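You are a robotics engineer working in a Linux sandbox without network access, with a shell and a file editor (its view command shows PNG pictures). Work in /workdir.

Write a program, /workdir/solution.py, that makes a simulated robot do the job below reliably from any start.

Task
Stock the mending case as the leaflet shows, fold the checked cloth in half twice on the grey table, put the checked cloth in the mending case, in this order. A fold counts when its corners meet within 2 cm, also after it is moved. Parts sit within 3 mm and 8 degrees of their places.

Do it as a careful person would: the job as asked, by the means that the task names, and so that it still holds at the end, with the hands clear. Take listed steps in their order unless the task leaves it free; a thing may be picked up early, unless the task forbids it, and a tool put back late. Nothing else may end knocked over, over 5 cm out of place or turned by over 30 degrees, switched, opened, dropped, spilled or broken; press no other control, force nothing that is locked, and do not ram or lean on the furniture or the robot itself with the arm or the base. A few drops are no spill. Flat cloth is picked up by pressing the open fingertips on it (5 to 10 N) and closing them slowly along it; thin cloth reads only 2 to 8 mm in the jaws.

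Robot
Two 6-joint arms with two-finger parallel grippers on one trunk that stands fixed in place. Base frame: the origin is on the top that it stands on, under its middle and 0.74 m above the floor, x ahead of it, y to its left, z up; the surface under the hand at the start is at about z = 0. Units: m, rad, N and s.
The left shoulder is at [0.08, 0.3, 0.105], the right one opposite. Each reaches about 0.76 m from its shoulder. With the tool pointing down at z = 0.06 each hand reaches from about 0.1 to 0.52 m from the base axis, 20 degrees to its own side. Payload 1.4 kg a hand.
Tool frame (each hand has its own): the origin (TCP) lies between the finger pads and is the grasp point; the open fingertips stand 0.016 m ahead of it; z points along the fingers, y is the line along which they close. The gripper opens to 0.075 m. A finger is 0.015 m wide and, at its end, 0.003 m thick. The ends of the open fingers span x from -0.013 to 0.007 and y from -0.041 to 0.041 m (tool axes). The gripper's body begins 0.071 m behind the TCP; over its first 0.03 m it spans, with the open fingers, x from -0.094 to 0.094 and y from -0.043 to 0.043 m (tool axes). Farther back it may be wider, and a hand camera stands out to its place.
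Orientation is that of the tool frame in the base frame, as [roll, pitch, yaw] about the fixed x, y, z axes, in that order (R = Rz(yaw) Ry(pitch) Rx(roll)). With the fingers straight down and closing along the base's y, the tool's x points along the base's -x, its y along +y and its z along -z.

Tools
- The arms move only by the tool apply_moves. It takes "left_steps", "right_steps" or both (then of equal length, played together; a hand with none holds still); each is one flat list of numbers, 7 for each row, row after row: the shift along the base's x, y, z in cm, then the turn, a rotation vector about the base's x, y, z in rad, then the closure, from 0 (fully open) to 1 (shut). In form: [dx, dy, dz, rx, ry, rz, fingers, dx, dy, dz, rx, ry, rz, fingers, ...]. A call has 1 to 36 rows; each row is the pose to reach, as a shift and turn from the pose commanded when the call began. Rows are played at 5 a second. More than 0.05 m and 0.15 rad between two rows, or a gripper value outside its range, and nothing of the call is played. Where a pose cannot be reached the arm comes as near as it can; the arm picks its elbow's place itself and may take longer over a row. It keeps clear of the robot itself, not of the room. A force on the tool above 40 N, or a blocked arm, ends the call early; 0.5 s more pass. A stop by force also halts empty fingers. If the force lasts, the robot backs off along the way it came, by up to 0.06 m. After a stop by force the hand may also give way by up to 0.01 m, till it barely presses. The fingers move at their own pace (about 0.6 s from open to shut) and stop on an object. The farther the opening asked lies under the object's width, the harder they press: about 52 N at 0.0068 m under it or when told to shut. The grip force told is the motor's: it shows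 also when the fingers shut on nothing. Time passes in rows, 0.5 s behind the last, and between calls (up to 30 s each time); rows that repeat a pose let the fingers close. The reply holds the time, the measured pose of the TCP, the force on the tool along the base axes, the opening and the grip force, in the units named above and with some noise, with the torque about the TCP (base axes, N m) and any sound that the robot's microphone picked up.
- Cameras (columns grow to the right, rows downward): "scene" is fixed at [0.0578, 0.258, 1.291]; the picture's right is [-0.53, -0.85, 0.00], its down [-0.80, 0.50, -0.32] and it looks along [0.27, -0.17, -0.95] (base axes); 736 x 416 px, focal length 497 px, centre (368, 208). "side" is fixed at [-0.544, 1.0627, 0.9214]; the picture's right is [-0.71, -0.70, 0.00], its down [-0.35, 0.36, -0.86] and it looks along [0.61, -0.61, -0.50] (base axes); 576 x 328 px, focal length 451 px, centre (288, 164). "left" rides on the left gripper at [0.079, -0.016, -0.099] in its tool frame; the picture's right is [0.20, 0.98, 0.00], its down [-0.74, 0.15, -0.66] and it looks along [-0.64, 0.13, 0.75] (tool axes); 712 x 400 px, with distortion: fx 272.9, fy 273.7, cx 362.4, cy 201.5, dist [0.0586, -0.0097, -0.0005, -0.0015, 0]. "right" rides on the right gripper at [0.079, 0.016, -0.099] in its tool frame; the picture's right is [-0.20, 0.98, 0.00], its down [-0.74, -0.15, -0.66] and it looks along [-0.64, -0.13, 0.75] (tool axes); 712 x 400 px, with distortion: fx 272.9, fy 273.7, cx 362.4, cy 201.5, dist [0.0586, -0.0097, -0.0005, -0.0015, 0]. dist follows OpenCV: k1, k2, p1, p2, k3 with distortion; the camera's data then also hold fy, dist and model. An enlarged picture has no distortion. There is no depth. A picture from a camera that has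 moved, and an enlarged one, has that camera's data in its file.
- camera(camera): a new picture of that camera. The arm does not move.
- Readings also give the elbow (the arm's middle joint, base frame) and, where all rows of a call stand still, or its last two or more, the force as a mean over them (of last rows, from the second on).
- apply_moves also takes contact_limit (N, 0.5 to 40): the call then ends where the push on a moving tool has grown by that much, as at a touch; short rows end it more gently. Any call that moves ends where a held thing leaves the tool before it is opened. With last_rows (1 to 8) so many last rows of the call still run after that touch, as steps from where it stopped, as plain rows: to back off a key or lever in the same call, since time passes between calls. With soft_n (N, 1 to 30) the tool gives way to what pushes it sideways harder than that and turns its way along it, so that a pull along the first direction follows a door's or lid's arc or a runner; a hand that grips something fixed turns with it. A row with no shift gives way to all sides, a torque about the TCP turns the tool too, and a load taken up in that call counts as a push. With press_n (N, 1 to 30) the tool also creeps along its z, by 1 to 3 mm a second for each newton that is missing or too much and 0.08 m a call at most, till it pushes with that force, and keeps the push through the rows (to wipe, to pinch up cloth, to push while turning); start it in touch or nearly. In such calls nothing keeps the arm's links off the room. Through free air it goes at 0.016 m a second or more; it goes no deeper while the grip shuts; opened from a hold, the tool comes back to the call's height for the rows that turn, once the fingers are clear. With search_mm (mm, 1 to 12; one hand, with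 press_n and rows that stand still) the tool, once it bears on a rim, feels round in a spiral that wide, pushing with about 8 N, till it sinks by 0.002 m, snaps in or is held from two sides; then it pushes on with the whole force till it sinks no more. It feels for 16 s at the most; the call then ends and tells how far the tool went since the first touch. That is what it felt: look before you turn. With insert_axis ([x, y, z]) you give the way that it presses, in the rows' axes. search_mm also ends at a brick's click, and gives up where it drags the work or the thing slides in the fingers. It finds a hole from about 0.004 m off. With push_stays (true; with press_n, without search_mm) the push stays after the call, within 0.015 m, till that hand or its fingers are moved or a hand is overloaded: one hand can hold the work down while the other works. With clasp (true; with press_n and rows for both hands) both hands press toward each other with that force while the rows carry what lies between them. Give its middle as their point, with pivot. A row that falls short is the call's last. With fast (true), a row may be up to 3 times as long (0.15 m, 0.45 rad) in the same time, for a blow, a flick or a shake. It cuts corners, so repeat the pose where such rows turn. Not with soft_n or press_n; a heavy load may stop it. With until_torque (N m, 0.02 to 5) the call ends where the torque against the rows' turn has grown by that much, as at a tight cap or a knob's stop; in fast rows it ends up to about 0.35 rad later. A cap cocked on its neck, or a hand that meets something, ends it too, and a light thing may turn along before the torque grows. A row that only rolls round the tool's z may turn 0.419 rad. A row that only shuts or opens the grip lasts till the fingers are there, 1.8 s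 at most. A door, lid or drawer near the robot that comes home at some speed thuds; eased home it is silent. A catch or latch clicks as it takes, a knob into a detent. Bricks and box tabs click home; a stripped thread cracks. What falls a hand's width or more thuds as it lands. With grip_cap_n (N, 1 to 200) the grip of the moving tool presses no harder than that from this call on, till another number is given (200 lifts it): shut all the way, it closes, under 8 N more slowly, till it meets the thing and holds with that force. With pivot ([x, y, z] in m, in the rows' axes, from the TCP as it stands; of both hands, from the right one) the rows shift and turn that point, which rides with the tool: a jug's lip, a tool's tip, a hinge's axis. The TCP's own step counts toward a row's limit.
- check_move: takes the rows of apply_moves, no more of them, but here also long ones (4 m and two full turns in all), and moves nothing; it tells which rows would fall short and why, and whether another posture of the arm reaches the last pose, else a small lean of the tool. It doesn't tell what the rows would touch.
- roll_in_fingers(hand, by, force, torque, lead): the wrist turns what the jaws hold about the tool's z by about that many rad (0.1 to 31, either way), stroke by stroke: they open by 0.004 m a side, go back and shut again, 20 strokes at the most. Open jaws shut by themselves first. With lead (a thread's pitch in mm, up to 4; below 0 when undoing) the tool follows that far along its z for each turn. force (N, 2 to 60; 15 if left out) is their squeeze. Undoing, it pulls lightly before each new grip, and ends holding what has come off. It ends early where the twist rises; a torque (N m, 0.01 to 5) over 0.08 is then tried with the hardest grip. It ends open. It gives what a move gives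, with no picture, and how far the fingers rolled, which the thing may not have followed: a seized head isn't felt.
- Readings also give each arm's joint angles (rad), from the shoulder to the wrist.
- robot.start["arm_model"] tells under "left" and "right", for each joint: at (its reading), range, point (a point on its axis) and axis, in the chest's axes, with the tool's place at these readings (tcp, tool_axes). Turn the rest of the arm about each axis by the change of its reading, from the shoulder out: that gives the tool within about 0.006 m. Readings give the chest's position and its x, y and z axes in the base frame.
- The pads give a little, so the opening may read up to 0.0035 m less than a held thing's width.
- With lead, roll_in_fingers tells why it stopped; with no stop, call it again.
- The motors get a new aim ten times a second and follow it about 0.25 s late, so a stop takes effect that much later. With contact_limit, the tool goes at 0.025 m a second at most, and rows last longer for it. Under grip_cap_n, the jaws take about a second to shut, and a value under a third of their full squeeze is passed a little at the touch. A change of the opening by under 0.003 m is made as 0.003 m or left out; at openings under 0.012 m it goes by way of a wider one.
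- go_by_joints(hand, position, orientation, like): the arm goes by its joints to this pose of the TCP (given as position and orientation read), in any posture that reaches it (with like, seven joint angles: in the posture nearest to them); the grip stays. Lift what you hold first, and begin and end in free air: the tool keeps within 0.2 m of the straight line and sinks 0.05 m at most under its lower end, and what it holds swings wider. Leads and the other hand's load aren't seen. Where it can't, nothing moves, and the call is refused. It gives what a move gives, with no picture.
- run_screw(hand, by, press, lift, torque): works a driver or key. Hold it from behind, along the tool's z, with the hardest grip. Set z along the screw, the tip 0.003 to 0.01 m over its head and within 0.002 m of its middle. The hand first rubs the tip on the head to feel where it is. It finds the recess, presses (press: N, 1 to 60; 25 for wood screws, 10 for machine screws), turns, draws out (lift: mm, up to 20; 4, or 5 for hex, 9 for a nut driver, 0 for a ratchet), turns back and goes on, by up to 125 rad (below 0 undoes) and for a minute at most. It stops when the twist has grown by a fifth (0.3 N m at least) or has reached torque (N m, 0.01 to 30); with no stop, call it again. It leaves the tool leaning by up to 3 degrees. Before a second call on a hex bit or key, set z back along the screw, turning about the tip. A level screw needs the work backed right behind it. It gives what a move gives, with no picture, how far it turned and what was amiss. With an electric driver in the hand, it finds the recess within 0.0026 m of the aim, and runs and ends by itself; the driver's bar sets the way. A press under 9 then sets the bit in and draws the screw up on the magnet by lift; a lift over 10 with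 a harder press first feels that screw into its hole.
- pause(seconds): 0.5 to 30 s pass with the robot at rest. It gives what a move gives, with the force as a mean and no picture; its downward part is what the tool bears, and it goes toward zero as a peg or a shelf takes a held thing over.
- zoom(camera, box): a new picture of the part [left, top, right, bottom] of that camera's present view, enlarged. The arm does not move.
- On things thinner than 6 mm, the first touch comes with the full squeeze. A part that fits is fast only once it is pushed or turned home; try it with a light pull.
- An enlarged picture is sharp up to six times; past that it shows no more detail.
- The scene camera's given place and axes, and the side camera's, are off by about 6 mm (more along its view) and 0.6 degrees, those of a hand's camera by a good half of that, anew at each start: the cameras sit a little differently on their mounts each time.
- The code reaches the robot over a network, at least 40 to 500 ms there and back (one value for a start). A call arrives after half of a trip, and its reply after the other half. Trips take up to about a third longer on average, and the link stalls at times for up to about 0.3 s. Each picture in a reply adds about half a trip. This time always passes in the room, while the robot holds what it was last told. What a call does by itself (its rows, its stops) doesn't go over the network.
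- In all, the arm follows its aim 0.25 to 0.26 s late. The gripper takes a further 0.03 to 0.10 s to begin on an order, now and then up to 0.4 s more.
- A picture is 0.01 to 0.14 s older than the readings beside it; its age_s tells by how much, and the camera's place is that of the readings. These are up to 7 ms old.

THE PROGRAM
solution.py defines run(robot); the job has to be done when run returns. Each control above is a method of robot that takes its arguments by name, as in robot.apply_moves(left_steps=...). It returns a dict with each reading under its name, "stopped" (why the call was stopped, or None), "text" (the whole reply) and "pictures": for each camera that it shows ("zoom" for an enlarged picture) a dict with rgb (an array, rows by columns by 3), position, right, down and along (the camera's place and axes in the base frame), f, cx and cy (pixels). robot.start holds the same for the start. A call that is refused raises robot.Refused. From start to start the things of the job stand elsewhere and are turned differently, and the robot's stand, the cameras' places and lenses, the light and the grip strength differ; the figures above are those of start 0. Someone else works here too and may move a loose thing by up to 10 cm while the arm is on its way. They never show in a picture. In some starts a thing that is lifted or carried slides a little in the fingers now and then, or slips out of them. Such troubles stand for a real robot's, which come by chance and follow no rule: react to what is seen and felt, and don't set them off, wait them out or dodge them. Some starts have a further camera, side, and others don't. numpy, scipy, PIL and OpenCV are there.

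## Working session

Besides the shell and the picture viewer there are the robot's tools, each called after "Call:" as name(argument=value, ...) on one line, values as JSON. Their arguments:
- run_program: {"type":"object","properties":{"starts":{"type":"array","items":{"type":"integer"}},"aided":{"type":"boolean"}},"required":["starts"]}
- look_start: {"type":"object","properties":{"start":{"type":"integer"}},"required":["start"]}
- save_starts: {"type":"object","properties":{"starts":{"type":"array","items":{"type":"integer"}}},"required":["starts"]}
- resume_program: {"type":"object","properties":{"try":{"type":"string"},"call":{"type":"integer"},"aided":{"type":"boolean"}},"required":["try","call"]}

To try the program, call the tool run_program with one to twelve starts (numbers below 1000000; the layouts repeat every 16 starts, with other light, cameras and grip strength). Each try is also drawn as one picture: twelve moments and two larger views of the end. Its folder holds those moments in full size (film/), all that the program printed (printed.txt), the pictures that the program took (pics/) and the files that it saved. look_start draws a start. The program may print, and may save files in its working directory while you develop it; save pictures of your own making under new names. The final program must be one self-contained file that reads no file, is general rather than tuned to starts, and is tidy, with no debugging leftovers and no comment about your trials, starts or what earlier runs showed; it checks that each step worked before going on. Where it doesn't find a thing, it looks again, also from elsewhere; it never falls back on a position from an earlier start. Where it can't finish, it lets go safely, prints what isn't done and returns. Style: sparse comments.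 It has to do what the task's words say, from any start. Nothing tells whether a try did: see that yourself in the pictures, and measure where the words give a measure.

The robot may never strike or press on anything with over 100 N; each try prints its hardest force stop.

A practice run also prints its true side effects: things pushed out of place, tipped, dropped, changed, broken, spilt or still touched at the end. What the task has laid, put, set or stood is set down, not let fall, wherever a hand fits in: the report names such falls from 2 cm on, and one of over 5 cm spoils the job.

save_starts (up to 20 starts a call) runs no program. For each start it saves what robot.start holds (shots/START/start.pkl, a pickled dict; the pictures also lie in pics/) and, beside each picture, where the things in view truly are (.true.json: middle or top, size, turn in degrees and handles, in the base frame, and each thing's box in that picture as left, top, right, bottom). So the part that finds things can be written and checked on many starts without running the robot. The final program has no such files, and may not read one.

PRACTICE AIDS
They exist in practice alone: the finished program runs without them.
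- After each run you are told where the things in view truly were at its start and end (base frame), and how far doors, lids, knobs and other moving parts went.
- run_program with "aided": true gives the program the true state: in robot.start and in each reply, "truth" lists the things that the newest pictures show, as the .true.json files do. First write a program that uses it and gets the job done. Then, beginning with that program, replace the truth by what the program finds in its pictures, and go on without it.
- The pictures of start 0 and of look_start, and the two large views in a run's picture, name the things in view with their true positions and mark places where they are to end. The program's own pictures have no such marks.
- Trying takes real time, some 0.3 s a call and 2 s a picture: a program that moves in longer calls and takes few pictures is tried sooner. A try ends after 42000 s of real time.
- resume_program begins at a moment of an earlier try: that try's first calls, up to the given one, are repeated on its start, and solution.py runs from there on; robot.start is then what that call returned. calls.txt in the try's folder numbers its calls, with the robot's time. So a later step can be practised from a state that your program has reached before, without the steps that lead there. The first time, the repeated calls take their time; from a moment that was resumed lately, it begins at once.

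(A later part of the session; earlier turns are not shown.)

View /workdir/v/a.png

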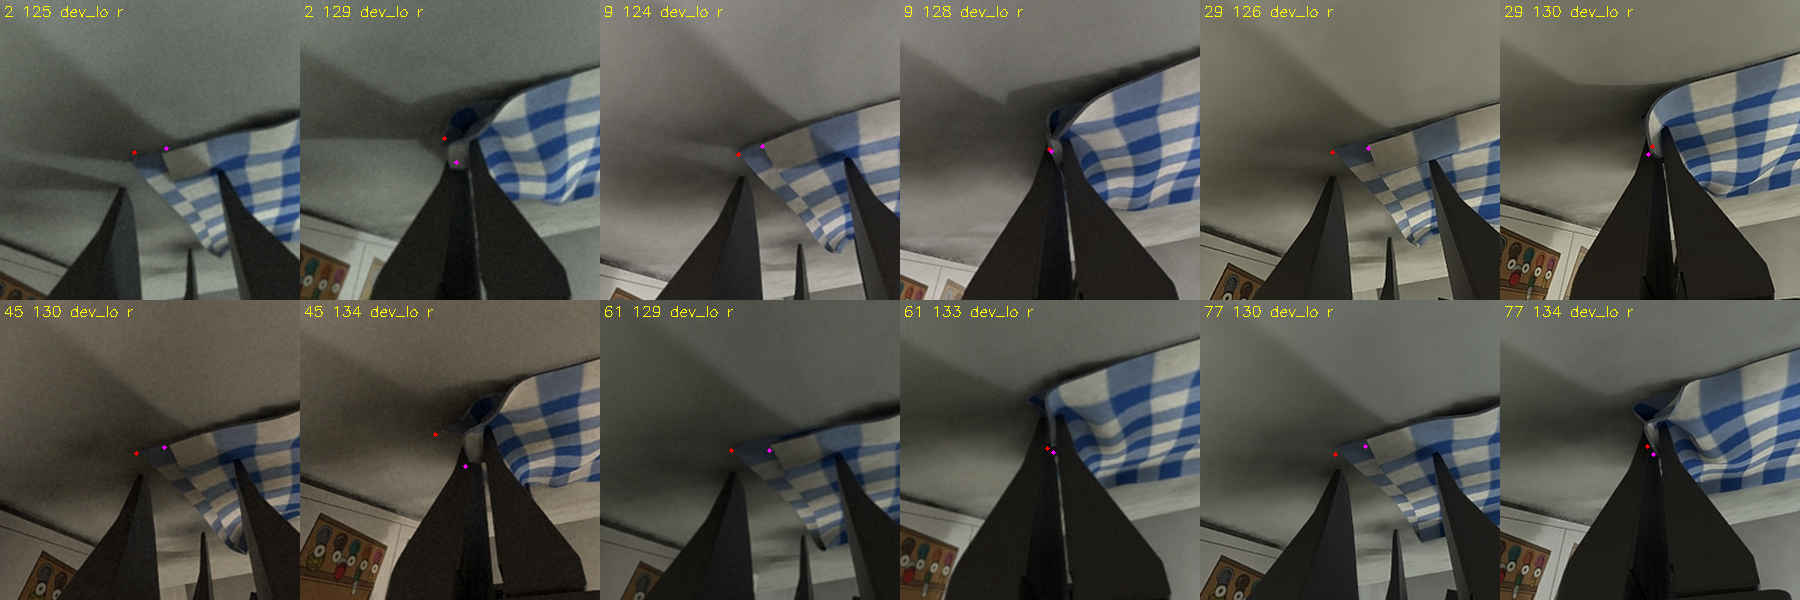

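```bash
cd /workdir && cat p2.py | head -30; python3 p2.py 102; grep -h "now pressed\|now shut" runs/102_start2/log.txt runs/103_start2/log.txt | cut -c1-150; grep -h "corner r see_corners 0" runs/10[23]*/log.txt; grep -h splays runs/10[23]*/log.txt | tr '\n' ';'
```

```text
import sys,os,re,numpy as np
P=lambda w:np.array([x.split(',') for x in w],float)
s=lambda v:','.join(f'{int(round(x)):3d}' for x in v)
for r in sorted(os.listdir('runs')):
    if not sys.argv[1]<=r[:3] or not os.path.exists(f'runs/{r}/log.txt'): continue
    o={}
    for l in open(f'runs/{r}/log.txt'):
        w=l.split()[2:]
        if not w: continue
        if w[0]=='now':
            C=P(w[2:6]); H=P(w[7:9])
            if np.linalg.norm(C[0]-C[3])<100:
                if w[1]=='pressed': o={'p':f"lag{C[0,0]-C[3,0]:3.0f} 3y{C[3,1]-C[0,1]:3.0f} I{C[0,0]-H[1,0]+20.5:3.0f} ins{H[1,1]-C[0,1]:3.0f} sp{H[0,1]-H[1,1]:4.0f}"}; C0=C
                elif w[1]=='shut': o['s']=f"take{(C0[0,0]-C0[1,0])-(C[0,0]-C[1,0]):3.0f} z{s(C[[0,3],2])}"
                elif w[1]=='open' and 'p' in o: o['f']=' '.join(f'{i}:'+s(C[i]-C[1]*[1,1,0]) for i in (2,3,0))
        elif w[0]=='GAP' and 'p' in o and 'g' not in o: o['g']=' '.join(w[1:3])
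        elif w[0]=='held' and 'p' in o: o['h']=' '.join(x for x in w[1:] if x[:2] in ('r0','r3')).ljust(26)+' '+w[-1]
    if 'f' in o: print(r.replace('_start','/').ljust(7),*[o.get(k,'') for k in 'psghf'],sep='|')
102/2  |lag 12 3y  4 I 36 ins 27 sp 120|take 36 z  1,  3|2.2 3.1|r0:27,-2,11 r3:19,1,9      2.8|2: -1,  4,  3 3:-14, 16, 12 0:  9, 11, 13
102/29 |lag 10 3y  2 I 36 ins 28 sp 116|take 32 z 17, 29|2.9 2.9|r0:10,-1,-1 r3:4,-0,-12    2.9|2: -2, -6,  2 3:-15, -1,  5 0:  1,-10,  7
102/77 |lag 10 3y -1 I 38 ins 23 sp 117|take 32 z  4,  5|4.8 7.0|r0:17,-4,7 r3:16,-0,4      7.0|2: -5, -4,  2 3: -8,  7, 16 0: -2,  5, 14
103/2  |lag 12 3y -2 I 32 ins 28 sp 116|take 23 z 11, 22|2.5 3.1|r0:22,-4,1 r3:16,-1,-12    3.1|2: -6, -3,  2 3: -5, -8,  7 0: -8, -9,  9
103/29 |lag 13 3y -1 I 36 ins 27 sp 117|take 27 z 14, 22|2.1 2.1|r0:16,-2,2 r3:17,-0,-12    2.0|2: -9, -2,  2 3: -6, -9,  7 0: -1, -7,  8
103/45 |lag 11 3y -2 I 38 ins 27 sp 115|take 22 z  7, 24|2.9 3.4|r0:14,-15,3 r3:10,-2,-13   3.4|2:-10,  1,  1 3:-11, -9,  7 0:-12, -3, 11
103/61 |lag 13 3y  1 I 36 ins 24 sp 116|take 31 z 17, 21|3.0 3.3|r0:6,-1,-1 r3:9,-0,-6      3.0|2: -8,  4,  1 3: -5, -4,  4 0: -4,  8,  6
103/77 |lag 12 3y -3 I 38 ins 23 sp 116|take 32 z 15, 20|7.4 3.2|r0:10,-0,-5 r3:9,1,-12     2.9|2: -3, -2,  2 3:-17, -4,  4 0:-19, -1,  5
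103/9  |lag  9 3y -2 I 38 ins 25 sp 115|take 32 z 13, 15|2.4 3.1|r0:15,-0,-3 r3:17,2,-5     3.1|2: -7, -5,  2 3: -1,-11,  8 0:  0, -1,  8
39 67s  now pressed 106,177,2 144,-154,1 469,-126,1 436,207,1 | 423,188,-2 457,-107,2
43 71s  now shut 125,182,2 158,-150,1 458,-125,1 422,201,1 | 424,189,-2 458,-107,2
136 208s  now pressed 463,-60,1 130,-94,1 127,-88,2 451,-56,3 | 417,87,1 448,-33,5
140 212s  now shut 440,-57,1 143,-89,1 144,-83,3 445,-49,3 | 413,85,1 442,-32,5
39 66s  now pressed 110,185,2 144,-147,1 470,-125,1 442,208,1 | 427,191,-2 459,-105,2
43 70s  now shut 133,191,2 159,-142,1 460,-124,1 430,203,3 | 431,192,-2 460,-106,2
123 185s  now pressed 462,-61,1 130,-90,1 125,-89,3 450,-63,3 | 426,83,1 450,-33,5
127 189s  now shut 449,-55,11 140,-76,1 135,-75,3 446,-58,22 | 424,81,3 441,-31,5
132 199s  corner r see_corners 0:-2,-3,1 3:-14,2,3
133 207s  corner r see_corners 0:2,-3,1 3:-8,2,4
137 199s  corner r see_corners 0:3,2,1 3:-8,3,3
119 176s  corner r see_corners 0:-2,-4,1 3:-15,-3,3
120 185s  corner r see_corners 0:1,-2,1 3:-11,-3,3
124 189s  corner r see_corners 0:3,-2,1 3:-9,-3,3
123 189s  corner r see_corners 0:3,1,1 3:-10,7,3
124 178s  corner r see_corners 0:2,2,1 3:-11,2,3
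118 205s  corner r see_corners 0:0,-1,1 3:-9,-3,3
22 38s  splays 0.15 0.15;120 182s  splays 0.6 0.55;22 37s  splays 0.15 0.15;121 189s  splays 0.6 0.55;27 42s  splays 0.15 0.15;125 182s  splays 0.6 0.55;22 41s  splays 0.15 0.19;22 38s  splays 0.15 0.15;107 159s  splays 0.6 0.55;22 37s  splays 0.15 0.15;108 166s  splays 0.6 0.55;26 45s  splays 0.15 0.15;112 171s  splays 0.6 0.55;25 42s  splays 0.15 0.15;111 170s  splays 0.6 0.55;27 42s  splays 0.15 0.15;112 161s  splays 0.6 0.55;22 41s  splays 0.15 0.19;106 185s  splays 0.6 0.55;
```

```bash
cd /workdir && sed -i 's/land=(-.019, -.019), side=-.002/land=(-.021, -.021), side=.001/' src/7_cloth.py; echo "VAR={n:dict(look=1,stow=1) for n in range(300)}" > x/var.py; python3 bx.py x/var.py x/c18.py; ls rigs
```

```text
2162 lines
0.pkl
109.pkl
125.pkl
13.pkl
141.pkl
157.pkl
173.pkl
189.pkl
2.pkl
29.pkl
45.pkl
6.pkl
61.pkl
77.pkl
9.pkl
93.pkl
```

Call:
run_program(starts=[0,6,13,93,109,125,141,157], aided=true)

```text
start 0: the program ran to its end; ended at 511 s after 264 calls; force stops 0; side effects: none; picture: runs/104_start0/film.png
truly, at the start (base frame, m): cotton spool middle [0.608, -0.289, 0.017], turned -85.0 degrees; cotton spool middle [0.57, -0.341, 0.017], turned -99.0 degrees; cotton spool middle [0.171, -0.197, 0.017], turned 55.0 degrees; cotton spool middle [0.337, -0.315, 0.017], turned 88.0 degrees; cotton spool middle [0.617, -0.213, 0.017], turned -111.0 degrees; pin pot middle [0.293, -0.381, 0.013], turned 149.0 degrees; thimble middle [0.333, -0.47, 0.011], turned -112.0 degrees; needle tube middle [0.398, -0.299, 0.031], turned 33.0 degrees; tape measure middle [0.475, -0.467, 0.008], turned -158.0 degrees; checked cloth middle [0.386, 0.232, 0.001], its own corners [[0.227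, 0.417, 0.002], [0.205, 0.084, 0.001], [0.536, 0.055, 0.001], [0.559, 0.388, 0.001]], 100% lying open; grey table top [0.348, 0.08, 0.0], turned -90.0 degrees; mending case top [0.441, -0.142, 0.005], turned -90.0 degrees; mending case middle [0.398, -0.142, 0.017], turned -90.0 degrees; mending kit leaflet middle [0.647, 0.203, 0.143], turned -90.0 degrees
truly, at the end (base frame, m): cotton spool middle [0.608, -0.289, 0.017], turned -85.0 degrees; cotton spool middle [0.57, -0.341, 0.017], turned -99.0 degrees; cotton spool middle [0.171, -0.197, 0.017], turned 55.0 degrees; cotton spool middle [0.337, -0.315, 0.017], turned 88.0 degrees; cotton spool middle [0.617, -0.213, 0.017], turned -111.0 degrees; pin pot middle [0.293, -0.381, 0.013], turned 149.0 degrees; thimble middle [0.333, -0.47, 0.011], turned -112.0 degrees; needle tube middle [0.398, -0.299, 0.031], turned 33.0 degrees; tape measure middle [0.475, -0.467, 0.008], turned -158.0 degrees; checked cloth middle [0.439, 0.134, 0.004], its own corners [[0.356, 0.21, 0.011], [0.354, 0.207, 0.001], [0.358, 0.211, 0.002], [0.363, 0.213, 0.009]], 27% lying open; grey table top [0.348, 0.08, 0.0], turned -90.0 degrees; mending case top [0.441, -0.142, 0.005], turned -90.0 degrees; mending kit leaflet middle [0.647, 0.203, 0.143], turned -90.0 degrees

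start 6: the program ran to its end; ended at 411 s after 279 calls; force stops 0; side effects: none; picture: runs/104_start6/film.png
truly, at the start (base frame, m): cotton spool middle [0.381, -0.362, 0.017], turned -148.0 degrees; cotton spool middle [0.199, -0.219, 0.017], turned 176.0 degrees; cotton spool middle [0.358, -0.48, 0.017], turned -150.0 degrees; cotton spool middle [0.137, -0.377, 0.017], turned 28.0 degrees; cotton spool middle [0.444, -0.449, 0.017], turned 179.0 degrees; pin pot middle [0.237, -0.303, 0.013], turned 19.0 degrees; thimble middle [0.129, -0.243, 0.011], turned -41.0 degrees; needle tube middle [0.496, -0.3, 0.031], turned -67.0 degrees; tape measure middle [0.555, -0.318, 0.008], turned -37.0 degrees; checked cloth middle [0.4, 0.235, 0.001], its own corners [[0.222, 0.401, 0.002], [0.237, 0.067, 0.001], [0.569, 0.076, 0.001], [0.554, 0.409, 0.001]], 100% lying open; grey table top [0.348, 0.08, 0.0], turned -90.0 degrees; mending case top [0.441, -0.142, 0.005], turned -90.0 degrees; mending case middle [0.398, -0.142, 0.017], turned -90.0 degrees; mending kit leaflet middle [0.666, 0.253, 0.143], turned -89.0 degrees
truly, at the end (base frame, m): cotton spool middle [0.381, -0.362, 0.017], turned -148.0 degrees; cotton spool middle [0.199, -0.219, 0.017], turned 176.0 degrees; cotton spool middle [0.358, -0.48, 0.017], turned -150.0 degrees; cotton spool middle [0.137, -0.377, 0.017], turned 28.0 degrees; pin pot middle [0.237, -0.303, 0.013], turned 19.0 degrees; thimble middle [0.129, -0.243, 0.011], turned -41.0 degrees; needle tube middle [0.496, -0.3, 0.031], turned -67.0 degrees; tape measure middle [0.555, -0.318, 0.008], turned -37.0 degrees; checked cloth middle [0.438, 0.145, 0.004], its own corners [[0.353, 0.217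, 0.008], [0.355, 0.21, 0.001], [0.357, 0.223, 0.001], [0.351, 0.225, 0.006]], 28% lying open; grey table top [0.348, 0.08, 0.0], turned -90.0 degrees; mending case top [0.441, -0.142, 0.005], turned -90.0 degrees

start 13: the program ran to its end; ended at 354 s after 224 calls; force stops 0; side effects: none; picture: runs/104_start13/film.png
truly, at the start (base frame, m): cotton spool middle [0.056, -0.473, 0.017], turned -27.0 degrees; cotton spool middle [0.288, -0.62, 0.017], turned 107.0 degrees; cotton spool middle [0.468, -0.498, 0.017], turned 150.0 degrees; cotton spool middle [0.14, -0.47, 0.017], turned 128.0 degrees; cotton spool middle [0.198, -0.545, 0.017], turned -156.0 degrees; pin pot middle [0.396, -0.567, 0.013], turned 113.0 degrees; thimble middle [0.585, -0.343, 0.011], turned 150.0 degrees; needle tube middle [0.487, -0.581, 0.031], turned -117.0 degrees; tape measure middle [0.256, -0.475, 0.008], turned 70.0 degrees; checked cloth middle [0.334, 0.066, 0.001], its own corners [[0.168, 0.244, 0.002], [0.159, -0.089, 0.001], [0.491, -0.105, 0.001], [0.5, 0.229, 0.001]], 100% lying open; grey table top [0.298, -0.07, 0.0], turned -90.0 degrees; mending case top [0.391, -0.292, 0.005], turned -90.0 degrees; mending kit leaflet middle [0.613, 0.055, 0.143], turned -87.0 degrees
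truly, at the end (base frame, m): cotton spool middle [0.056, -0.473, 0.017], turned -27.0 degrees; cotton spool middle [0.288, -0.62, 0.017], turned 107.0 degrees; cotton spool middle [0.468, -0.498, 0.017], turned 150.0 degrees; cotton spool middle [0.14, -0.47, 0.017], turned 128.0 degrees; cotton spool middle [0.198, -0.545, 0.017], turned -156.0 degrees; pin pot middle [0.396, -0.567, 0.013], turned 113.0 degrees; thimble middle [0.585, -0.343, 0.011], turned 150.0 degrees; needle tube middle [0.487, -0.581, 0.031], turned -117.0 degrees; tape measure middle [0.256, -0.475, 0.008], turned 70.0 degrees; checked cloth middle [0.397, -0.04, 0.004], its own corners [[0.301, 0.015, 0.01], [0.307, 0.02, 0.001], [0.305, 0.023, 0.002], [0.3, 0.021, 0.008]], 28% lying open; grey table top [0.298, -0.07, 0.0], turned -90.0 degrees; mending case top [0.391, -0.292, 0.005], turned -90.0 degrees

start 93: the program ran to its end; ended at 322 s after 213 calls; force stops 0; side effects: none; picture: runs/104_start93/film.png
truly, at the start (base frame, m): cotton spool middle [0.056, -0.473, 0.017], turned -27.0 degrees; cotton spool middle [0.288, -0.62, 0.017], turned 107.0 degrees; cotton spool middle [0.468, -0.498, 0.017], turned 150.0 degrees; cotton spool middle [0.14, -0.47, 0.017], turned 128.0 degrees; cotton spool middle [0.198, -0.545, 0.017], turned -156.0 degrees; pin pot middle [0.396, -0.567, 0.013], turned 113.0 degrees; thimble middle [0.585, -0.343, 0.011], turned 150.0 degrees; needle tube middle [0.487, -0.581, 0.031], turned -117.0 degrees; tape measure middle [0.256, -0.475, 0.008], turned 70.0 degrees; checked cloth middle [0.334, 0.066, 0.001], its own corners [[0.168, 0.244, 0.002], [0.159, -0.089, 0.001], [0.491, -0.105, 0.001], [0.5, 0.229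, 0.001]], 100% lying open; grey table top [0.298, -0.07, 0.0], turned -90.0 degrees; mending case top [0.391, -0.292, 0.005], turned -90.0 degrees; mending kit leaflet middle [0.613, 0.055, 0.143], turned -87.0 degrees
truly, at the end (base frame, m): cotton spool middle [0.288, -0.62, 0.017], turned 107.0 degrees; cotton spool middle [0.468, -0.498, 0.017], turned 150.0 degrees; cotton spool middle [0.14, -0.47, 0.017], turned 128.0 degrees; cotton spool middle [0.198, -0.545, 0.017], turned -156.0 degrees; pin pot middle [0.396, -0.567, 0.013], turned 113.0 degrees; thimble middle [0.585, -0.343, 0.011], turned 150.0 degrees; needle tube middle [0.487, -0.581, 0.031], turned -117.0 degrees; tape measure middle [0.256, -0.475, 0.008], turned 70.0 degrees; checked cloth middle [0.384, -0.293, 0.011], its own corners [[0.293, -0.245, 0.025], [0.305, -0.224, 0.006], [0.306, -0.221, 0.007], [0.299, -0.209, 0.008]], 27% lying open; grey table top [0.298, -0.07, 0.0], turned -90.0 degrees; mending case top [0.391, -0.292, 0.005], turned -90.0 degrees

start 109: the program ran to its end; ended at 308 s after 211 calls; force stops 0; side effects: none; picture: runs/104_start109/film.png
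truly, at the start (base frame, m): cotton spool middle [0.056, -0.473, 0.017], turned -27.0 degrees; cotton spool middle [0.288, -0.62, 0.017], turned 107.0 degrees; cotton spool middle [0.468, -0.498, 0.017], turned 150.0 degrees; cotton spool middle [0.14, -0.47, 0.017], turned 128.0 degrees; cotton spool middle [0.198, -0.545, 0.017], turned -156.0 degrees; pin pot middle [0.396, -0.567, 0.013], turned 113.0 degrees; thimble middle [0.585, -0.343, 0.011], turned 150.0 degrees; needle tube middle [0.487, -0.581, 0.031], turned -117.0 degrees; tape measure middle [0.256, -0.475, 0.008], turned 70.0 degrees; checked cloth middle [0.334, 0.066, 0.001], its own corners [[0.168, 0.244, 0.002], [0.159, -0.089, 0.001], [0.491, -0.105, 0.001], [0.5, 0.229, 0.001]], 100% lying open; grey table top [0.298, -0.07, 0.0], turned -90.0 degrees; mending case top [0.391, -0.292, 0.005], turned -90.0 degrees; mending kit leaflet middle [0.613, 0.055, 0.143], turned -87.0 degrees
truly, at the end (base frame, m): cotton spool middle [0.056, -0.473, 0.017], turned -27.0 degrees; cotton spool middle [0.288, -0.62, 0.017], turned 107.0 degrees; cotton spool middle [0.468, -0.498, 0.017], turned 150.0 degrees; cotton spool middle [0.14, -0.47, 0.017], turned 128.0 degrees; cotton spool middle [0.198, -0.545, 0.017], turned -156.0 degrees; pin pot middle [0.396, -0.567, 0.013], turned 113.0 degrees; thimble middle [0.585, -0.343, 0.011], turned 150.0 degrees; needle tube middle [0.487, -0.581, 0.031], turned -117.0 degrees; tape measure middle [0.256, -0.475, 0.008], turned 70.0 degrees; checked cloth middle [0.394, -0.008, 0.004], its own corners [[0.309, 0.06, 0.008], [0.31, 0.062, 0.001], [0.308, 0.067, 0.002], [0.312, 0.075, 0.007]], 28% lying open; grey table top [0.298, -0.07, 0.0],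 turned -90.0 degrees; mending case top [0.391, -0.292, 0.005], turned -90.0 degrees

start 125: the program ran to its end; ended at 305 s after 215 calls; force stops 0; side effects: none; picture: runs/104_start125/film.png
truly, at the start (base frame, m): cotton spool middle [0.056, -0.473, 0.017], turned -27.0 degrees; cotton spool middle [0.288, -0.62, 0.017], turned 107.0 degrees; cotton spool middle [0.468, -0.498, 0.017], turned 150.0 degrees; cotton spool middle [0.14, -0.47, 0.017], turned 128.0 degrees; cotton spool middle [0.198, -0.545, 0.017], turned -156.0 degrees; pin pot middle [0.396, -0.567, 0.013], turned 113.0 degrees; thimble middle [0.585, -0.343, 0.011], turned 150.0 degrees; needle tube middle [0.487, -0.581, 0.031], turned -117.0 degrees; tape measure middle [0.256, -0.475, 0.008], turned 70.0 degrees; checked cloth middle [0.334, 0.066, 0.001], its own corners [[0.168, 0.244, 0.002], [0.159, -0.089, 0.001], [0.491, -0.105, 0.001], [0.5, 0.229, 0.001]], 100% lying open; grey table top [0.298, -0.07, 0.0], turned -90.0 degrees; mending case top [0.391, -0.292, 0.005], turned -90.0 degrees; mending kit leaflet middle [0.613, 0.055, 0.143], turned -87.0 degrees; mending case middle [0.348, -0.292, 0.017], turned -90.0 degrees
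truly, at the end (base frame, m): cotton spool middle [0.056, -0.473, 0.017], turned -27.0 degrees; cotton spool middle [0.288, -0.62, 0.017], turned 107.0 degrees; cotton spool middle [0.468, -0.498, 0.017], turned 150.0 degrees; cotton spool middle [0.14, -0.47, 0.017], turned 128.0 degrees; cotton spool middle [0.198, -0.545, 0.017], turned -156.0 degrees; pin pot middle [0.396, -0.567, 0.013], turned 113.0 degrees; thimble middle [0.585, -0.343, 0.011], turned 150.0 degrees; needle tube middle [0.487, -0.581, 0.031], turned -117.0 degrees; tape measure middle [0.256, -0.475, 0.008], turned 70.0 degrees; checked cloth middle [0.409, -0.028, 0.004], its own corners [[0.315, 0.031, 0.008], [0.317, 0.03, 0.001], [0.315, 0.038, 0.003], [0.312, 0.027, 0.008]], 28% lying open; grey table top [0.298, -0.07, 0.0], turned -90.0 degrees; mending case top [0.391, -0.292, 0.005], turned -90.0 degrees

start 141: the program ran to its end; ended at 349 s after 226 calls; force stops 0; side effects: none; picture: runs/104_start141/film.png
truly, at the start (base frame, m): cotton spool middle [0.056, -0.473, 0.017], turned -27.0 degrees; cotton spool middle [0.288, -0.62, 0.017], turned 107.0 degrees; cotton spool middle [0.468, -0.498, 0.017], turned 150.0 degrees; cotton spool middle [0.14, -0.47, 0.017], turned 128.0 degrees; cotton spool middle [0.198, -0.545, 0.017], turned -156.0 degrees; pin pot middle [0.396, -0.567, 0.013], turned 113.0 degrees; thimble middle [0.585, -0.343, 0.011], turned 150.0 degrees; needle tube middle [0.487, -0.581, 0.031], turned -117.0 degrees; tape measure middle [0.256, -0.475, 0.008], turned 70.0 degrees; checked cloth middle [0.334, 0.066, 0.001], its own corners [[0.168, 0.244, 0.002], [0.159, -0.089, 0.001], [0.491, -0.105, 0.001], [0.5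, 0.229, 0.001]], 100% lying open; grey table top [0.298, -0.07, 0.0], turned -90.0 degrees; mending case top [0.391, -0.292, 0.005], turned -90.0 degrees; mending kit leaflet middle [0.613, 0.055, 0.143], turned -87.0 degrees; mending case middle [0.348, -0.292, 0.017], turned -90.0 degrees
truly, at the end (base frame, m): cotton spool middle [0.056, -0.473, 0.017], turned -27.0 degrees; cotton spool middle [0.288, -0.62, 0.017], turned 107.0 degrees; cotton spool middle [0.468, -0.498, 0.017], turned 150.0 degrees; cotton spool middle [0.14, -0.47, 0.017], turned 128.0 degrees; cotton spool middle [0.198, -0.545, 0.017], turned -156.0 degrees; pin pot middle [0.396, -0.567, 0.013], turned 113.0 degrees; thimble middle [0.585, -0.343, 0.011], turned 150.0 degrees; needle tube middle [0.487, -0.581, 0.031], turned -117.0 degrees; tape measure middle [0.256, -0.475, 0.008], turned 70.0 degrees; checked cloth middle [0.38, -0.292, 0.011], its own corners [[0.292, -0.234, 0.012], [0.302, -0.234, 0.006], [0.292, -0.237, 0.006], [0.295, -0.217, 0.021]], 28% lying open; grey table top [0.298, -0.07, 0.0], turned -90.0 degrees; mending case top [0.391, -0.292, 0.005], turned -90.0 degrees

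start 157: the program ran to its end; ended at 332 s after 212 calls; force stops 0; side effects: none; picture: runs/104_start157/film.png
truly, at the start (base frame, m): cotton spool middle [0.056, -0.473, 0.017], turned -27.0 degrees; cotton spool middle [0.288, -0.62, 0.017], turned 107.0 degrees; cotton spool middle [0.468, -0.498, 0.017], turned 150.0 degrees; cotton spool middle [0.14, -0.47, 0.017], turned 128.0 degrees; cotton spool middle [0.198, -0.545, 0.017], turned -156.0 degrees; pin pot middle [0.396, -0.567, 0.013], turned 113.0 degrees; thimble middle [0.585, -0.343, 0.011], turned 150.0 degrees; needle tube middle [0.487, -0.581, 0.031], turned -117.0 degrees; tape measure middle [0.256, -0.475, 0.008], turned 70.0 degrees; checked cloth middle [0.334, 0.066, 0.001], its own corners [[0.168, 0.244, 0.002], [0.159, -0.089, 0.001], [0.491, -0.105, 0.001], [0.5, 0.229, 0.001]], 100% lying open; grey table top [0.298, -0.07, 0.0], turned -90.0 degrees; mending case top [0.391, -0.292, 0.005], turned -90.0 degrees; mending kit leaflet middle [0.613, 0.055, 0.143], turned -87.0 degrees; mending case middle [0.348, -0.292, 0.017], turned -90.0 degrees
truly, at the end (base frame, m): cotton spool middle [0.288, -0.62, 0.017], turned 107.0 degrees; cotton spool middle [0.468, -0.498, 0.017], turned 150.0 degrees; cotton spool middle [0.14, -0.47, 0.017], turned 128.0 degrees; cotton spool middle [0.198, -0.545, 0.017], turned -156.0 degrees; pin pot middle [0.396, -0.567, 0.013], turned 113.0 degrees; thimble middle [0.585, -0.343, 0.011], turned 150.0 degrees; needle tube middle [0.487, -0.581, 0.031], turned -117.0 degrees; tape measure middle [0.256, -0.475, 0.008], turned 70.0 degrees; checked cloth middle [0.388, -0.292, 0.012], its own corners [[0.304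, -0.221, 0.019], [0.305, -0.232, 0.006], [0.306, -0.228, 0.007], [0.301, -0.21, 0.009]], 26% lying open; grey table top [0.298, -0.07, 0.0], turned -90.0 degrees; mending case top [0.391, -0.292, 0.005], turned -90.0 degrees
```

```bash
cd /workdir && python3 p2.py 104; for d in runs/104*; do echo $d $(grep -h "cloth sheet\|CRASH\|GAP" $d/log.txt | sed -E 's/.*GAP ([0-9.]+)( [0-9.]+)?.*/g\1\2/; s/.*\] ([0-9.]+) \| (@[^|]*)\| max ([0-9]+).*/[\2 M\3]/; s/.*max ([0-9]+).*/M\1/' | tr '\n' ' '); done
```

```text
104/0  |lag 12 3y  7 I 38 ins 23 sp 118|take 30 z 11, 19|3.4 3.1|r0:17,-2,4 r3:4,-1,-1      3.1|2: -3,  4,  2 3: -4,  8,  8 0: -4,  4, 10
104/109|lag 11 3y -1 I 38 ins 26 sp 116|take 31 z 14, 28|2.7 3.0|r0:6,-1,1 r3:3,-1,-12      2.7|2: -4, -2,  2 3:-12,  1,  6 0:  3, -1,  8
104/125|lag 12 3y -3 I 36 ins 25 sp 116|take 31 z 11, 19|3.0 3.3|r0:17,-1,0 r3:15,-3,-11    3.3|2: -8, -3,  2 3:  0, -5,  8 0: -5, -2,  8
104/13 |lag  1 3y -4 I 32 ins 23 sp 109|take 22 z 27, 31|2.8 2.4|r0:-2,-2,-8 r3:11,-1,-20   2.4|2: -4, -2,  2 3: -2, -7,  8 0:  4, -6,  9
104/141|lag-11 3y-13 I 20 ins 11 sp 106|take 14 z 19,  7|2.5 2.9|r0:-4,-1,4 r3:19,-1,4      2.9|2:  3,-11,  1 3:-15, -2, 17 0:-15, 14,  4
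104/157|lag 14 3y -1 I 36 ins 26 sp 115|take 19 z  8, 23|2.6 3.4|r0:14,-15,5 r3:13,-2,-13   3.2|2: -6,  3,  1 3:-23, -2,  5 0:-15, 14,  9
104/6  |lag 14 3y -8 I 38 ins 24 sp 114|take 29 z 14, 23|2.7 2.7|r0:2,-1,5 r3:10,-2,-14     2.7|2:-12,  2,  1 3:-15, -3,  5 0:-10, -1,  7
104/93 |lag 12 3y -3 I 36 ins 26 sp 116|take 24 z  8, 23|2.5 3.4|r0:17,-13,5 r3:11,-2,-12   3.4|2: -5,  2,  1 3:-15, -8,  5 0:-38, 15, 13
runs/104_start0 M0 M0 g2.6 2.6 M15 M15 M14 M14 g3.4 3.1 [@247,89 3:0,4,-2 2:1,0,-8 1:4,-4,-9 M11] [@358,214 3:5,1,-3 2:0,-1,-9 1:-4,-5,-10 M12] g0.5 g0.0 [@358,210 3:7,3,-2 2:2,1,-9 1:-2,-3,-10 M13]
runs/104_start109 M0 M0 g2.7 2.5 M13 M11 g2.7 3.0 [@247,-8 3:-15,2,-2 2:-7,-1,-6 1:-3,1,-7 M15] [@310,71 3:2,16,-1 2:-2,8,-6 1:0,3,-7 M16] g0.0 g0.0 [@310,66 3:3,15,-1 2:-1,7,-6 1:1,2,-7 M15]
runs/104_start125 M0 M0 g2.6 2.6 M13 M13 g3.0 3.3 [@261,-25 3:5,-3,0 2:-3,0,-6 1:5,2,-7 M10] [@314,40 3:-2,-5,0 2:0,3,-6 1:2,-5,-7 M10] g0.0 g0.0 [@315,32 3:-3,-4,0 2:0,7,-5 1:2,-1,-7 M12]
runs/104_start13 M0 M0 g2.0 2.2 M14 M13 g2.8 1.8 g2.8 2.4 [@256,-29 3:-6,-1,-1 2:-8,4,-7 1:-4,6,-8 M11] [@302,26 3:-2,6,-2 2:3,8,-8 1:5,5,-9 M11] g0.0 g0.0 [@303,20 3:-1,6,-2 2:4,8,-8 1:6,5,-9 M12]
runs/104_start141 M0 M0 g2.2 2.2 M13 M12 g2.5 2.0 g2.5 2.9 [@259,1 3:0,-16,13 2:18,-25,-3 1:15,-14,-3 M30] [@316,64 3:-15,1,12 2:-24,-17,-3 1:-13,-14,-3 M29] g1.7 g1.7 [@295,-230 3:3,17,9 2:0,-3,-6 1:10,0,-6 M25]
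runs/104_start157 M0 M0 g2.6 2.7 M13 M14 g2.6 3.4 [@262,-15 3:-8,-16,-4 2:9,-11,-8 1:15,-14,-8 M23] [@306,48 3:-8,8,-8 2:-2,-8,-12 1:-4,-14,-12 M22] g1.1 g1.1 [@304,-223 3:-3,11,-10 2:2,-7,-12 1:1,-11,-13 M22]
runs/104_start6 M0 M0 g2.0 2.0 M16 M16 M18 M16 g2.7 2.7 [@242,60 3:-5,-2,-2 2:-2,3,-6 1:10,1,-6 M15] [@354,222 3:-3,4,-1 2:3,2,-7 1:1,-10,-7 M15] g0.0 g0.0 [@354,219 3:-2,8,-2 2:4,6,-7 1:2,-7,-7 M16]
runs/104_start93 M0 M0 g2.5 2.7 M13 M12 g2.5 3.4 [@244,-17 3:22,-23,-8 2:33,-13,-12 1:38,-15,-12 M42] [@306,49 3:-19,-24,-10 2:-8,-33,-13 1:-10,-39,-13 M42] g1.3 g1.3 [@301,-225 3:6,36,-17 2:13,24,-18 1:12,21,-19 M40]
```

```bash
cd /workdir && ./lf "104_start(93|157|141|13)$" | grep -v "^104\|^   \[" | cut -c1-420; python3 wz.py "104_start[19][53]*" 7 260 "cam=='right' and (who=='dev_look' and k>=12 or who in('stroke_open',) or who=='leave' and k>1 or who=='see_corners' and k>11)" 130
```

```text
   NOTE width 148.3| pr L-14,-1z3 R-6,3z2| sh L3,-13z21 R-6,4z3| GAP 2.8 1.8| pr L-1,-4z7 R-6,4z3| sh L1,-17z31 R-2,1z3| GAP 2.8 2.4| do -2,-1z3 19,3z42 20,20z37| wi -4,-2z3 6,-2z30 11,0z25| op -4,-2z2 -3,-5z12 6,-2z12| op -3,-3z2 -2,-6z9 5,-4z10| op -4,-2z2 -2,-7z8 4,-6z9| [179x173 0.92  MAX 11 top 32]
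   GAP 0.0 [11.3 -1.1 2.5]| GAP 0.0| [174x177 0.92  MAX 12 top 26]
   NOTE width 143.7| pr L-11,-6z2 R-4,-6z1| sh L12,-8z1 R-3,-6z1| GAP 2.5 2.0| pr L11,-13z5 R-4,-6z1| sh L-1,-20z7 R0,-9z1| GAP 2.5 2.9| do 3,-10z1 23,5z18 18,25z28| wi 1,-10z1 14,7z32 7,21z29| op 2,-10z1 -8,6z17 -6,17z8| op 2,-11z1 -8,5z17 -13,15z4| op 3,-11z1 -15,-2z17 -15,14z4| [174x174 0.90  MAX 30 top 35]
   GAP 1.7 [ 9.1 -0.4 2.2]| GAP 1.7| [174x185 0.89  MAX 25 top 43]
   NOTE width 153.2| pr L-14,-1z2 R-7,6z2| sh L-11,-8z23 R-8,6z2| GAP 2.6 3.4| do -5,3z2 19,5z37 36,14z27| wi -6,3z5 -6,7z35 34,10z35| op -5,2z1 -21,3z1 8,12z33| op -5,2z1 -22,-4z5 -15,13z9| op -6,3z1 -23,-2z5 -15,14z9| [177x168 0.92  MAX 23 top 43]
   GAP 1.1 [ 8.5 -1. 1.2]| GAP 1.1| [168x176 0.92  MAX 22 top 42]
   NOTE width 151.4| pr L-12,-3z2 R-7,3z3| sh L-10,-5z23 R-9,4z2| GAP 2.5 3.4| do -6,3z2 19,7z36 35,9z25| wi -6,3z5 -5,6z32 34,9z36| op -6,3z1 -17,2z4 12,14z36| op -6,1z1 -16,-8z5 -42,14z13| op -5,2z1 -15,-8z5 -38,15z13| [179x172 0.87  MAX 42 top 40]
   GAP 1.3 [10.3 -3. 2. ]| GAP 1.3| [176x182 0.87  MAX 40 top 41]
21
```

View /workdir/v/a.png

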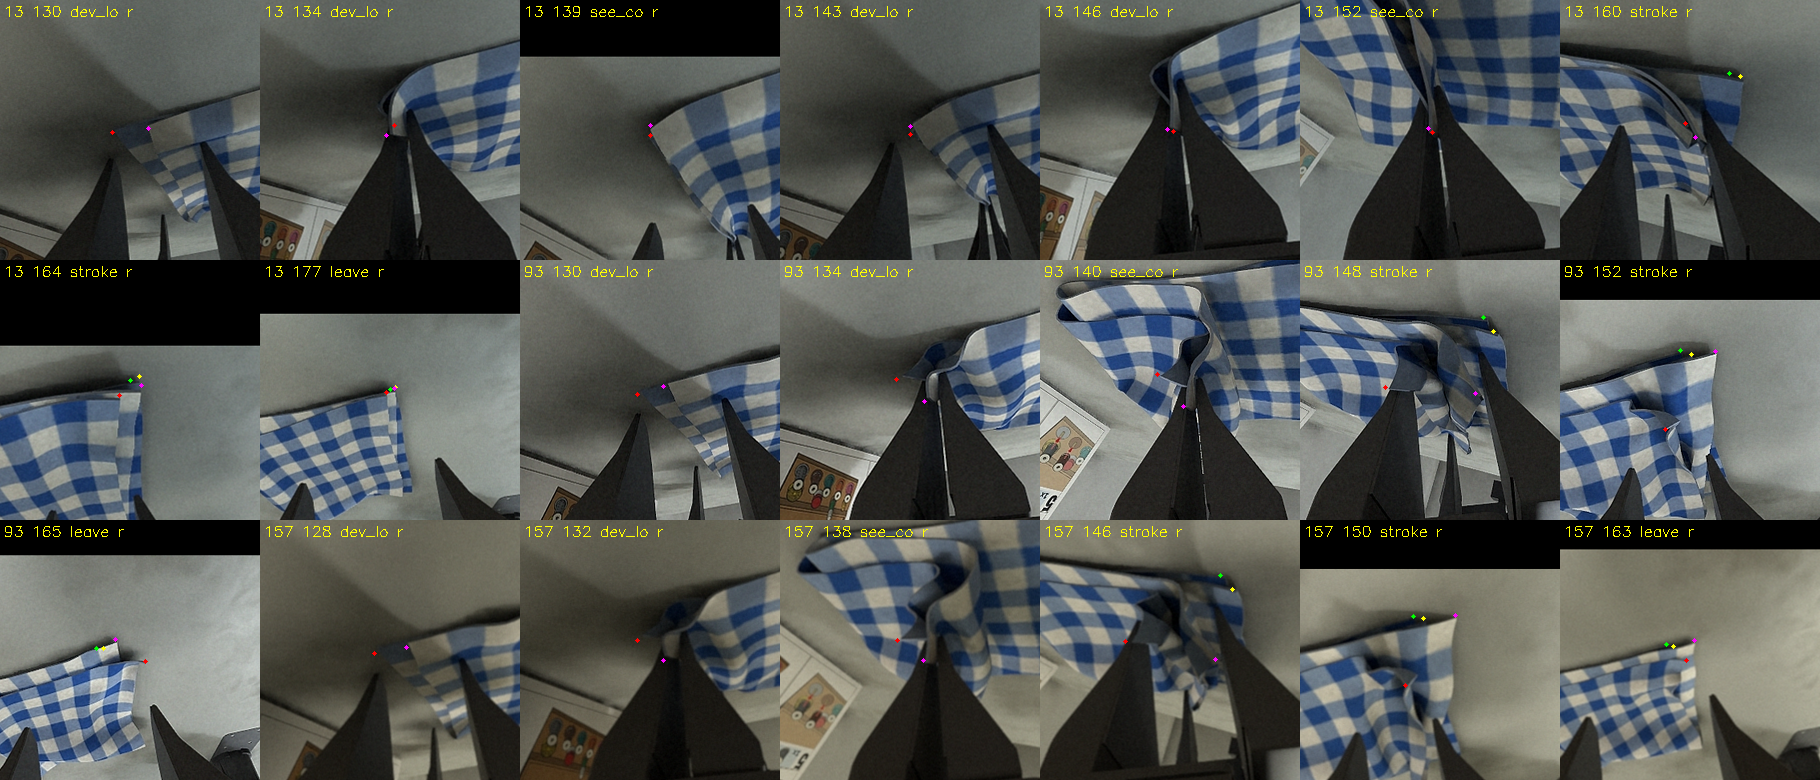

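```bash
cd /workdir && cat wv.py | head -20; python3 wv.py "10[24]_start[12][2349]*" 6 300 "who=='dev_look' and k>=12 and k<16" 0.33,0.2,0.67,0.7
```

```text
"""wv.py RUNGLOB cols width expr [crop]: montage of views with true cloth corners; expr over who, cam, k, n"""
from devlib import *
ims=[]
for d in sorted(glob.glob(f'/workdir/runs/{sys.argv[1]}'),key=lambda d:int(d.split('start')[1])):
    cnt={}; tcase=truecase(int(d.split('start')[1]))
    for m in runviews(d.split('/')[-1]):
        who=[w for w in m['who'] if not w.startswith('<')][-1]; cam=m['camera']; k=cnt[who]=cnt.get(who,-1)+1; n=m['n']
        if eval(sys.argv[4]):
            im=cv2.imread(m['file']); h,w=im.shape[:2]
            for c in m['truth']:
                if 'own_corners' in c and m['case'] is not None:
                    for uv,col in zip(load(m).project(apply(m['case']@inverse(tcase),c['own_corners'])),((0,0,255),(0,255,0),(0,255,255),(255,0,255))): dots(im,uv,col,3)
            if sys.argv[5:] and cam!='scene': im=im[:int(h*.7),int(w*.15):int(w*.85)].copy()
            cv2.putText(im,f"{d.split('start')[1]} {n} {who}",(3,20),0,.7,(0,255,255),2); ims.append(im)
mont(ims,'v/a.png',int(sys.argv[2]),int(sys.argv[3])); print(len(ims))
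16
```

View /workdir/v/a.png

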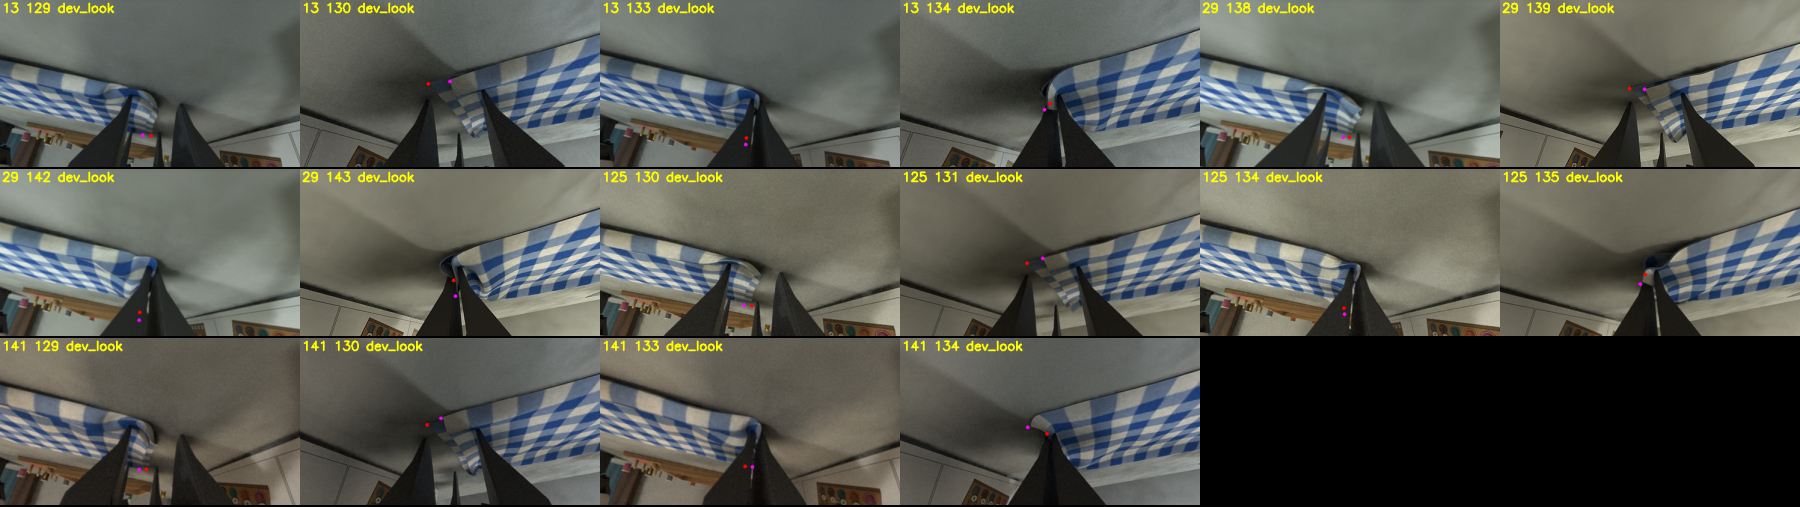

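```bash
cd /workdir && python3 wv.py "104_start1*" 6 300 "who=='stow' and k<2" 1; for d in runs/104_start1* runs/09[5-8]*; do echo $d $(grep -h " tip \|GAP.*\[" $d/log.txt | cut -d' ' -f3- | tr -s ' '); done | grep tip
```

```text
10
runs/104_start109 tip [ 0.71 -0.9269 0.8986] GAP 0.0 [11.3 -0.1 1.2]
runs/104_start125 tip [-0.2779 0.8106 1.4252] GAP 0.0 [11.1 1.2 1.7]
runs/104_start13 tip [ 0.3276 -2.2025 2.0207] GAP 0.0 [11.3 -1.1 2.5]
runs/104_start141 tip [ 1.0032 -1.4155 1.8903] GAP 1.7 [ 9.1 -0.4 2.2]
runs/104_start157 tip [-0.3649 -2.2406 1.0289] GAP 1.1 [ 8.5 -1. 1.2]
```

View /workdir/v/a.png

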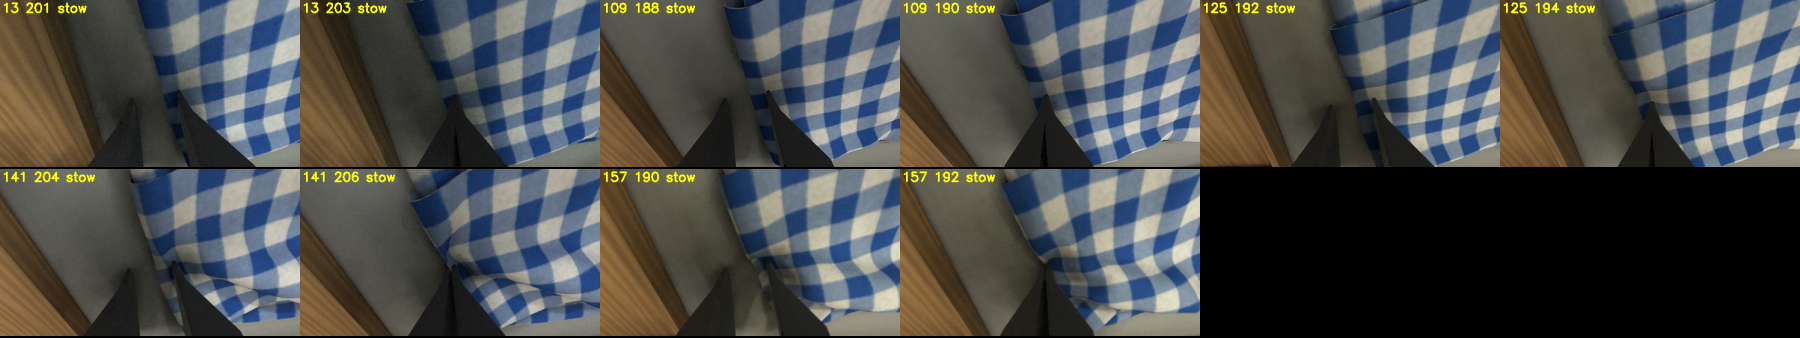

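```bash
cd /workdir
cat > e.py <<'E'
from ed import *
f='7_cloth.py'
sub(f,"""        for attempt in range(4):
            self.pinch(arms, attempt)
""","""        for attempt in range(4):
            if T.get('first') and self.LAYERS == 2 and not attempt: self.see_corners(arms, 1); self.pinch(arms[:1], 0); arms = arms[1:]  #D
            self.pinch(arms, attempt)
""")
sub(f,"arm.gap < (.6 + .7 * self.LAYERS) * LAYER]","arm.gap < 1.3 * LAYER]")
sub(f,"inset=.028,","inset=.023, tries=((.018, .001), (.018, .0025), (.018, .004), (.022, .004)),")
s=open('src/'+f).read(); s=s[:s.index("    def stow(self)")]+'''    def pinch_fold(self, arm, depth, step):
        """Take hold of the closed edge, with the outer fingertip a step lower than the one on the cloth."""
        edge = max(self.sheet.edges(), key=lambda each: each[0][:3, 0] @ self.tray[:3, 0])[0]
        opening = depth + .015
        arm.set_opening(opening)
        arm.travel(astride(arm, edge, depth, .05, opening, step))
        arm.settle(astride(arm, edge, depth, .02, opening, step))
        arm.follow([arm.pressing(astride(arm, edge, depth, height, opening, step), share * T['force'])
                    for height, share in ((.014, 0), (.008, 0), (.004, .3), (.004, .7), (.004, 1), (.004, 1))])
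        arm.look(); dev('tip', apply(inverse(edge), tip(arm.tool)) * 1000)  #D
        squeeze(self.rig, {arm: lambda gap: arm.pressing(
            astride(arm, edge, depth + min((opening - gap) / 2, T['lead']), .004, gap, step), T['force'])}, opening)
        arm.look(); dev_cloth('shut')  #D
        self.rig.carry({arm: [astride(arm, edge, depth - .005, .04)]})
        dev('GAP', arm.gap * 1000); arm.look(); dev_cloth('lifted')  #D
        return arm.gap > .7 * LAYER

    def stow(self):
        """Draw the folded cloth over the case's side wall by its closed edge."""
        rig, arm, tray = self.rig, self.rig.right, self.tray
        rig.left.stand_aside(grid(np.linspace(.1, .55, 8), np.linspace(-.4, .2, 12), [0]))
        for depth, step in T['tries']:
            if self.pinch_fold(arm, depth, step):
                break
            self.survey()
        else:
            raise Trouble('the fingers did not catch the folded cloth')
        rig.carry({arm: [astride(arm, tray, inward + depth - .087, height) for inward, height in T['path']]})
        arm.look(); dev_cloth('laid'); dev('GAP', arm.gap * 1000)  #D
        arm.follow([shifted(arm.goal, [0, gap / 2, gap / 4]) for gap in (.012, .02, .03)], [.012, .02, .03])
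        arm.withdraw()
        self.sheet.frame = tray
'''
s=s.replace('''class Folder:''','''def astride(arm, edge, inward, height, gap=.01, step=LAYER):
    """The pose across an edge with the inner fingertip at this place and the outer one a step lower."""
    turn = rot(-step / max(gap + .003, 8 * step) * Y)
    tools = edge @ at_tip([inward, 0, height] - gap / 2 * turn @ X, turn @ hand_down(-PI / 2, np.arange(0, .8, .02)))
    return tools[arm.reaches(tools, .08).argmax()]


class Folder:''')
open('src/'+f,'w').write(s)
E
python3 e.py; cat > x/var.py <<'E'
VAR={n:dict(look=1,stow=1) for n in range(300)}
for n in (93,141,45,173): VAR[n].update(first=1)
for n in (93,45,157,189): VAR[n].update(tries=((.014,.003),(.018,.003),(.022,.004)))
E
cat > ls2 <<'E'
#!/usr/bin/env python3
import sys,os,re
for r in sorted(os.listdir('/workdir/runs')):
    if not re.match(sys.argv[1],r): continue
    o=[]
    for l in open(f'/workdir/runs/{r}/log.txt'):
        w=l.split()[2:]
        if not w: continue
        if w[0]=='cloth':
            m=re.search(r'\| (.*) \| max (\d+)',l)
            if int(m[2]): o.append((f"{w[1][:3]}[{m[1].split(' ',1)[1]}]" if '@' in m[1] and (sys.argv[2:] or 0) else '' if w[1]=='sheet' else w[1][:3])+f'M{m[2]}')
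        elif w[0]=='GAP': o.append('g'+'/'.join(w[1:3]))
        elif w[0] in('CRASH','TROUBLE','REFUSED'): o.append(' '.join(w)[:200])
    print(r.replace('_start','/'),*o)
E
chmod +x ls2; python3 bx.py x/var.py x/c18.py; timeout 500 python3 -u mock.py 13 2>&1 | tail -5
```

```text
2177 lines
82 182s  TIGHT r ['fold', 'make', 'take_up', 'pinch'] 1 [ 0.41 -0.18  0.05] own 215 range 0.69
83 184s  TIGHT r ['make', 'take_up', 'pinch', 'squeeze'] 1 [ 0.4  -0.18  0.05] own 213 range 0.67
84 188s  TIGHT r ['make', 'take_up', 'pinch', 'carry'] 4 [ 0.39 -0.18  0.05] own 212 range 0.64
116 263s  slide [ 0.3969 -0.0263  0.    ] -1.5708 left [ 0.37  0.12  0.45 -0.03] expect sheet [397. -26.] -1.57 [166. 166.] 1.00
128 288s  TIGHT r ['<module>', 'run', 'stow', 'carry'] 11 [ 0.39 -0.37  0.02] own 112 range 0.35
```

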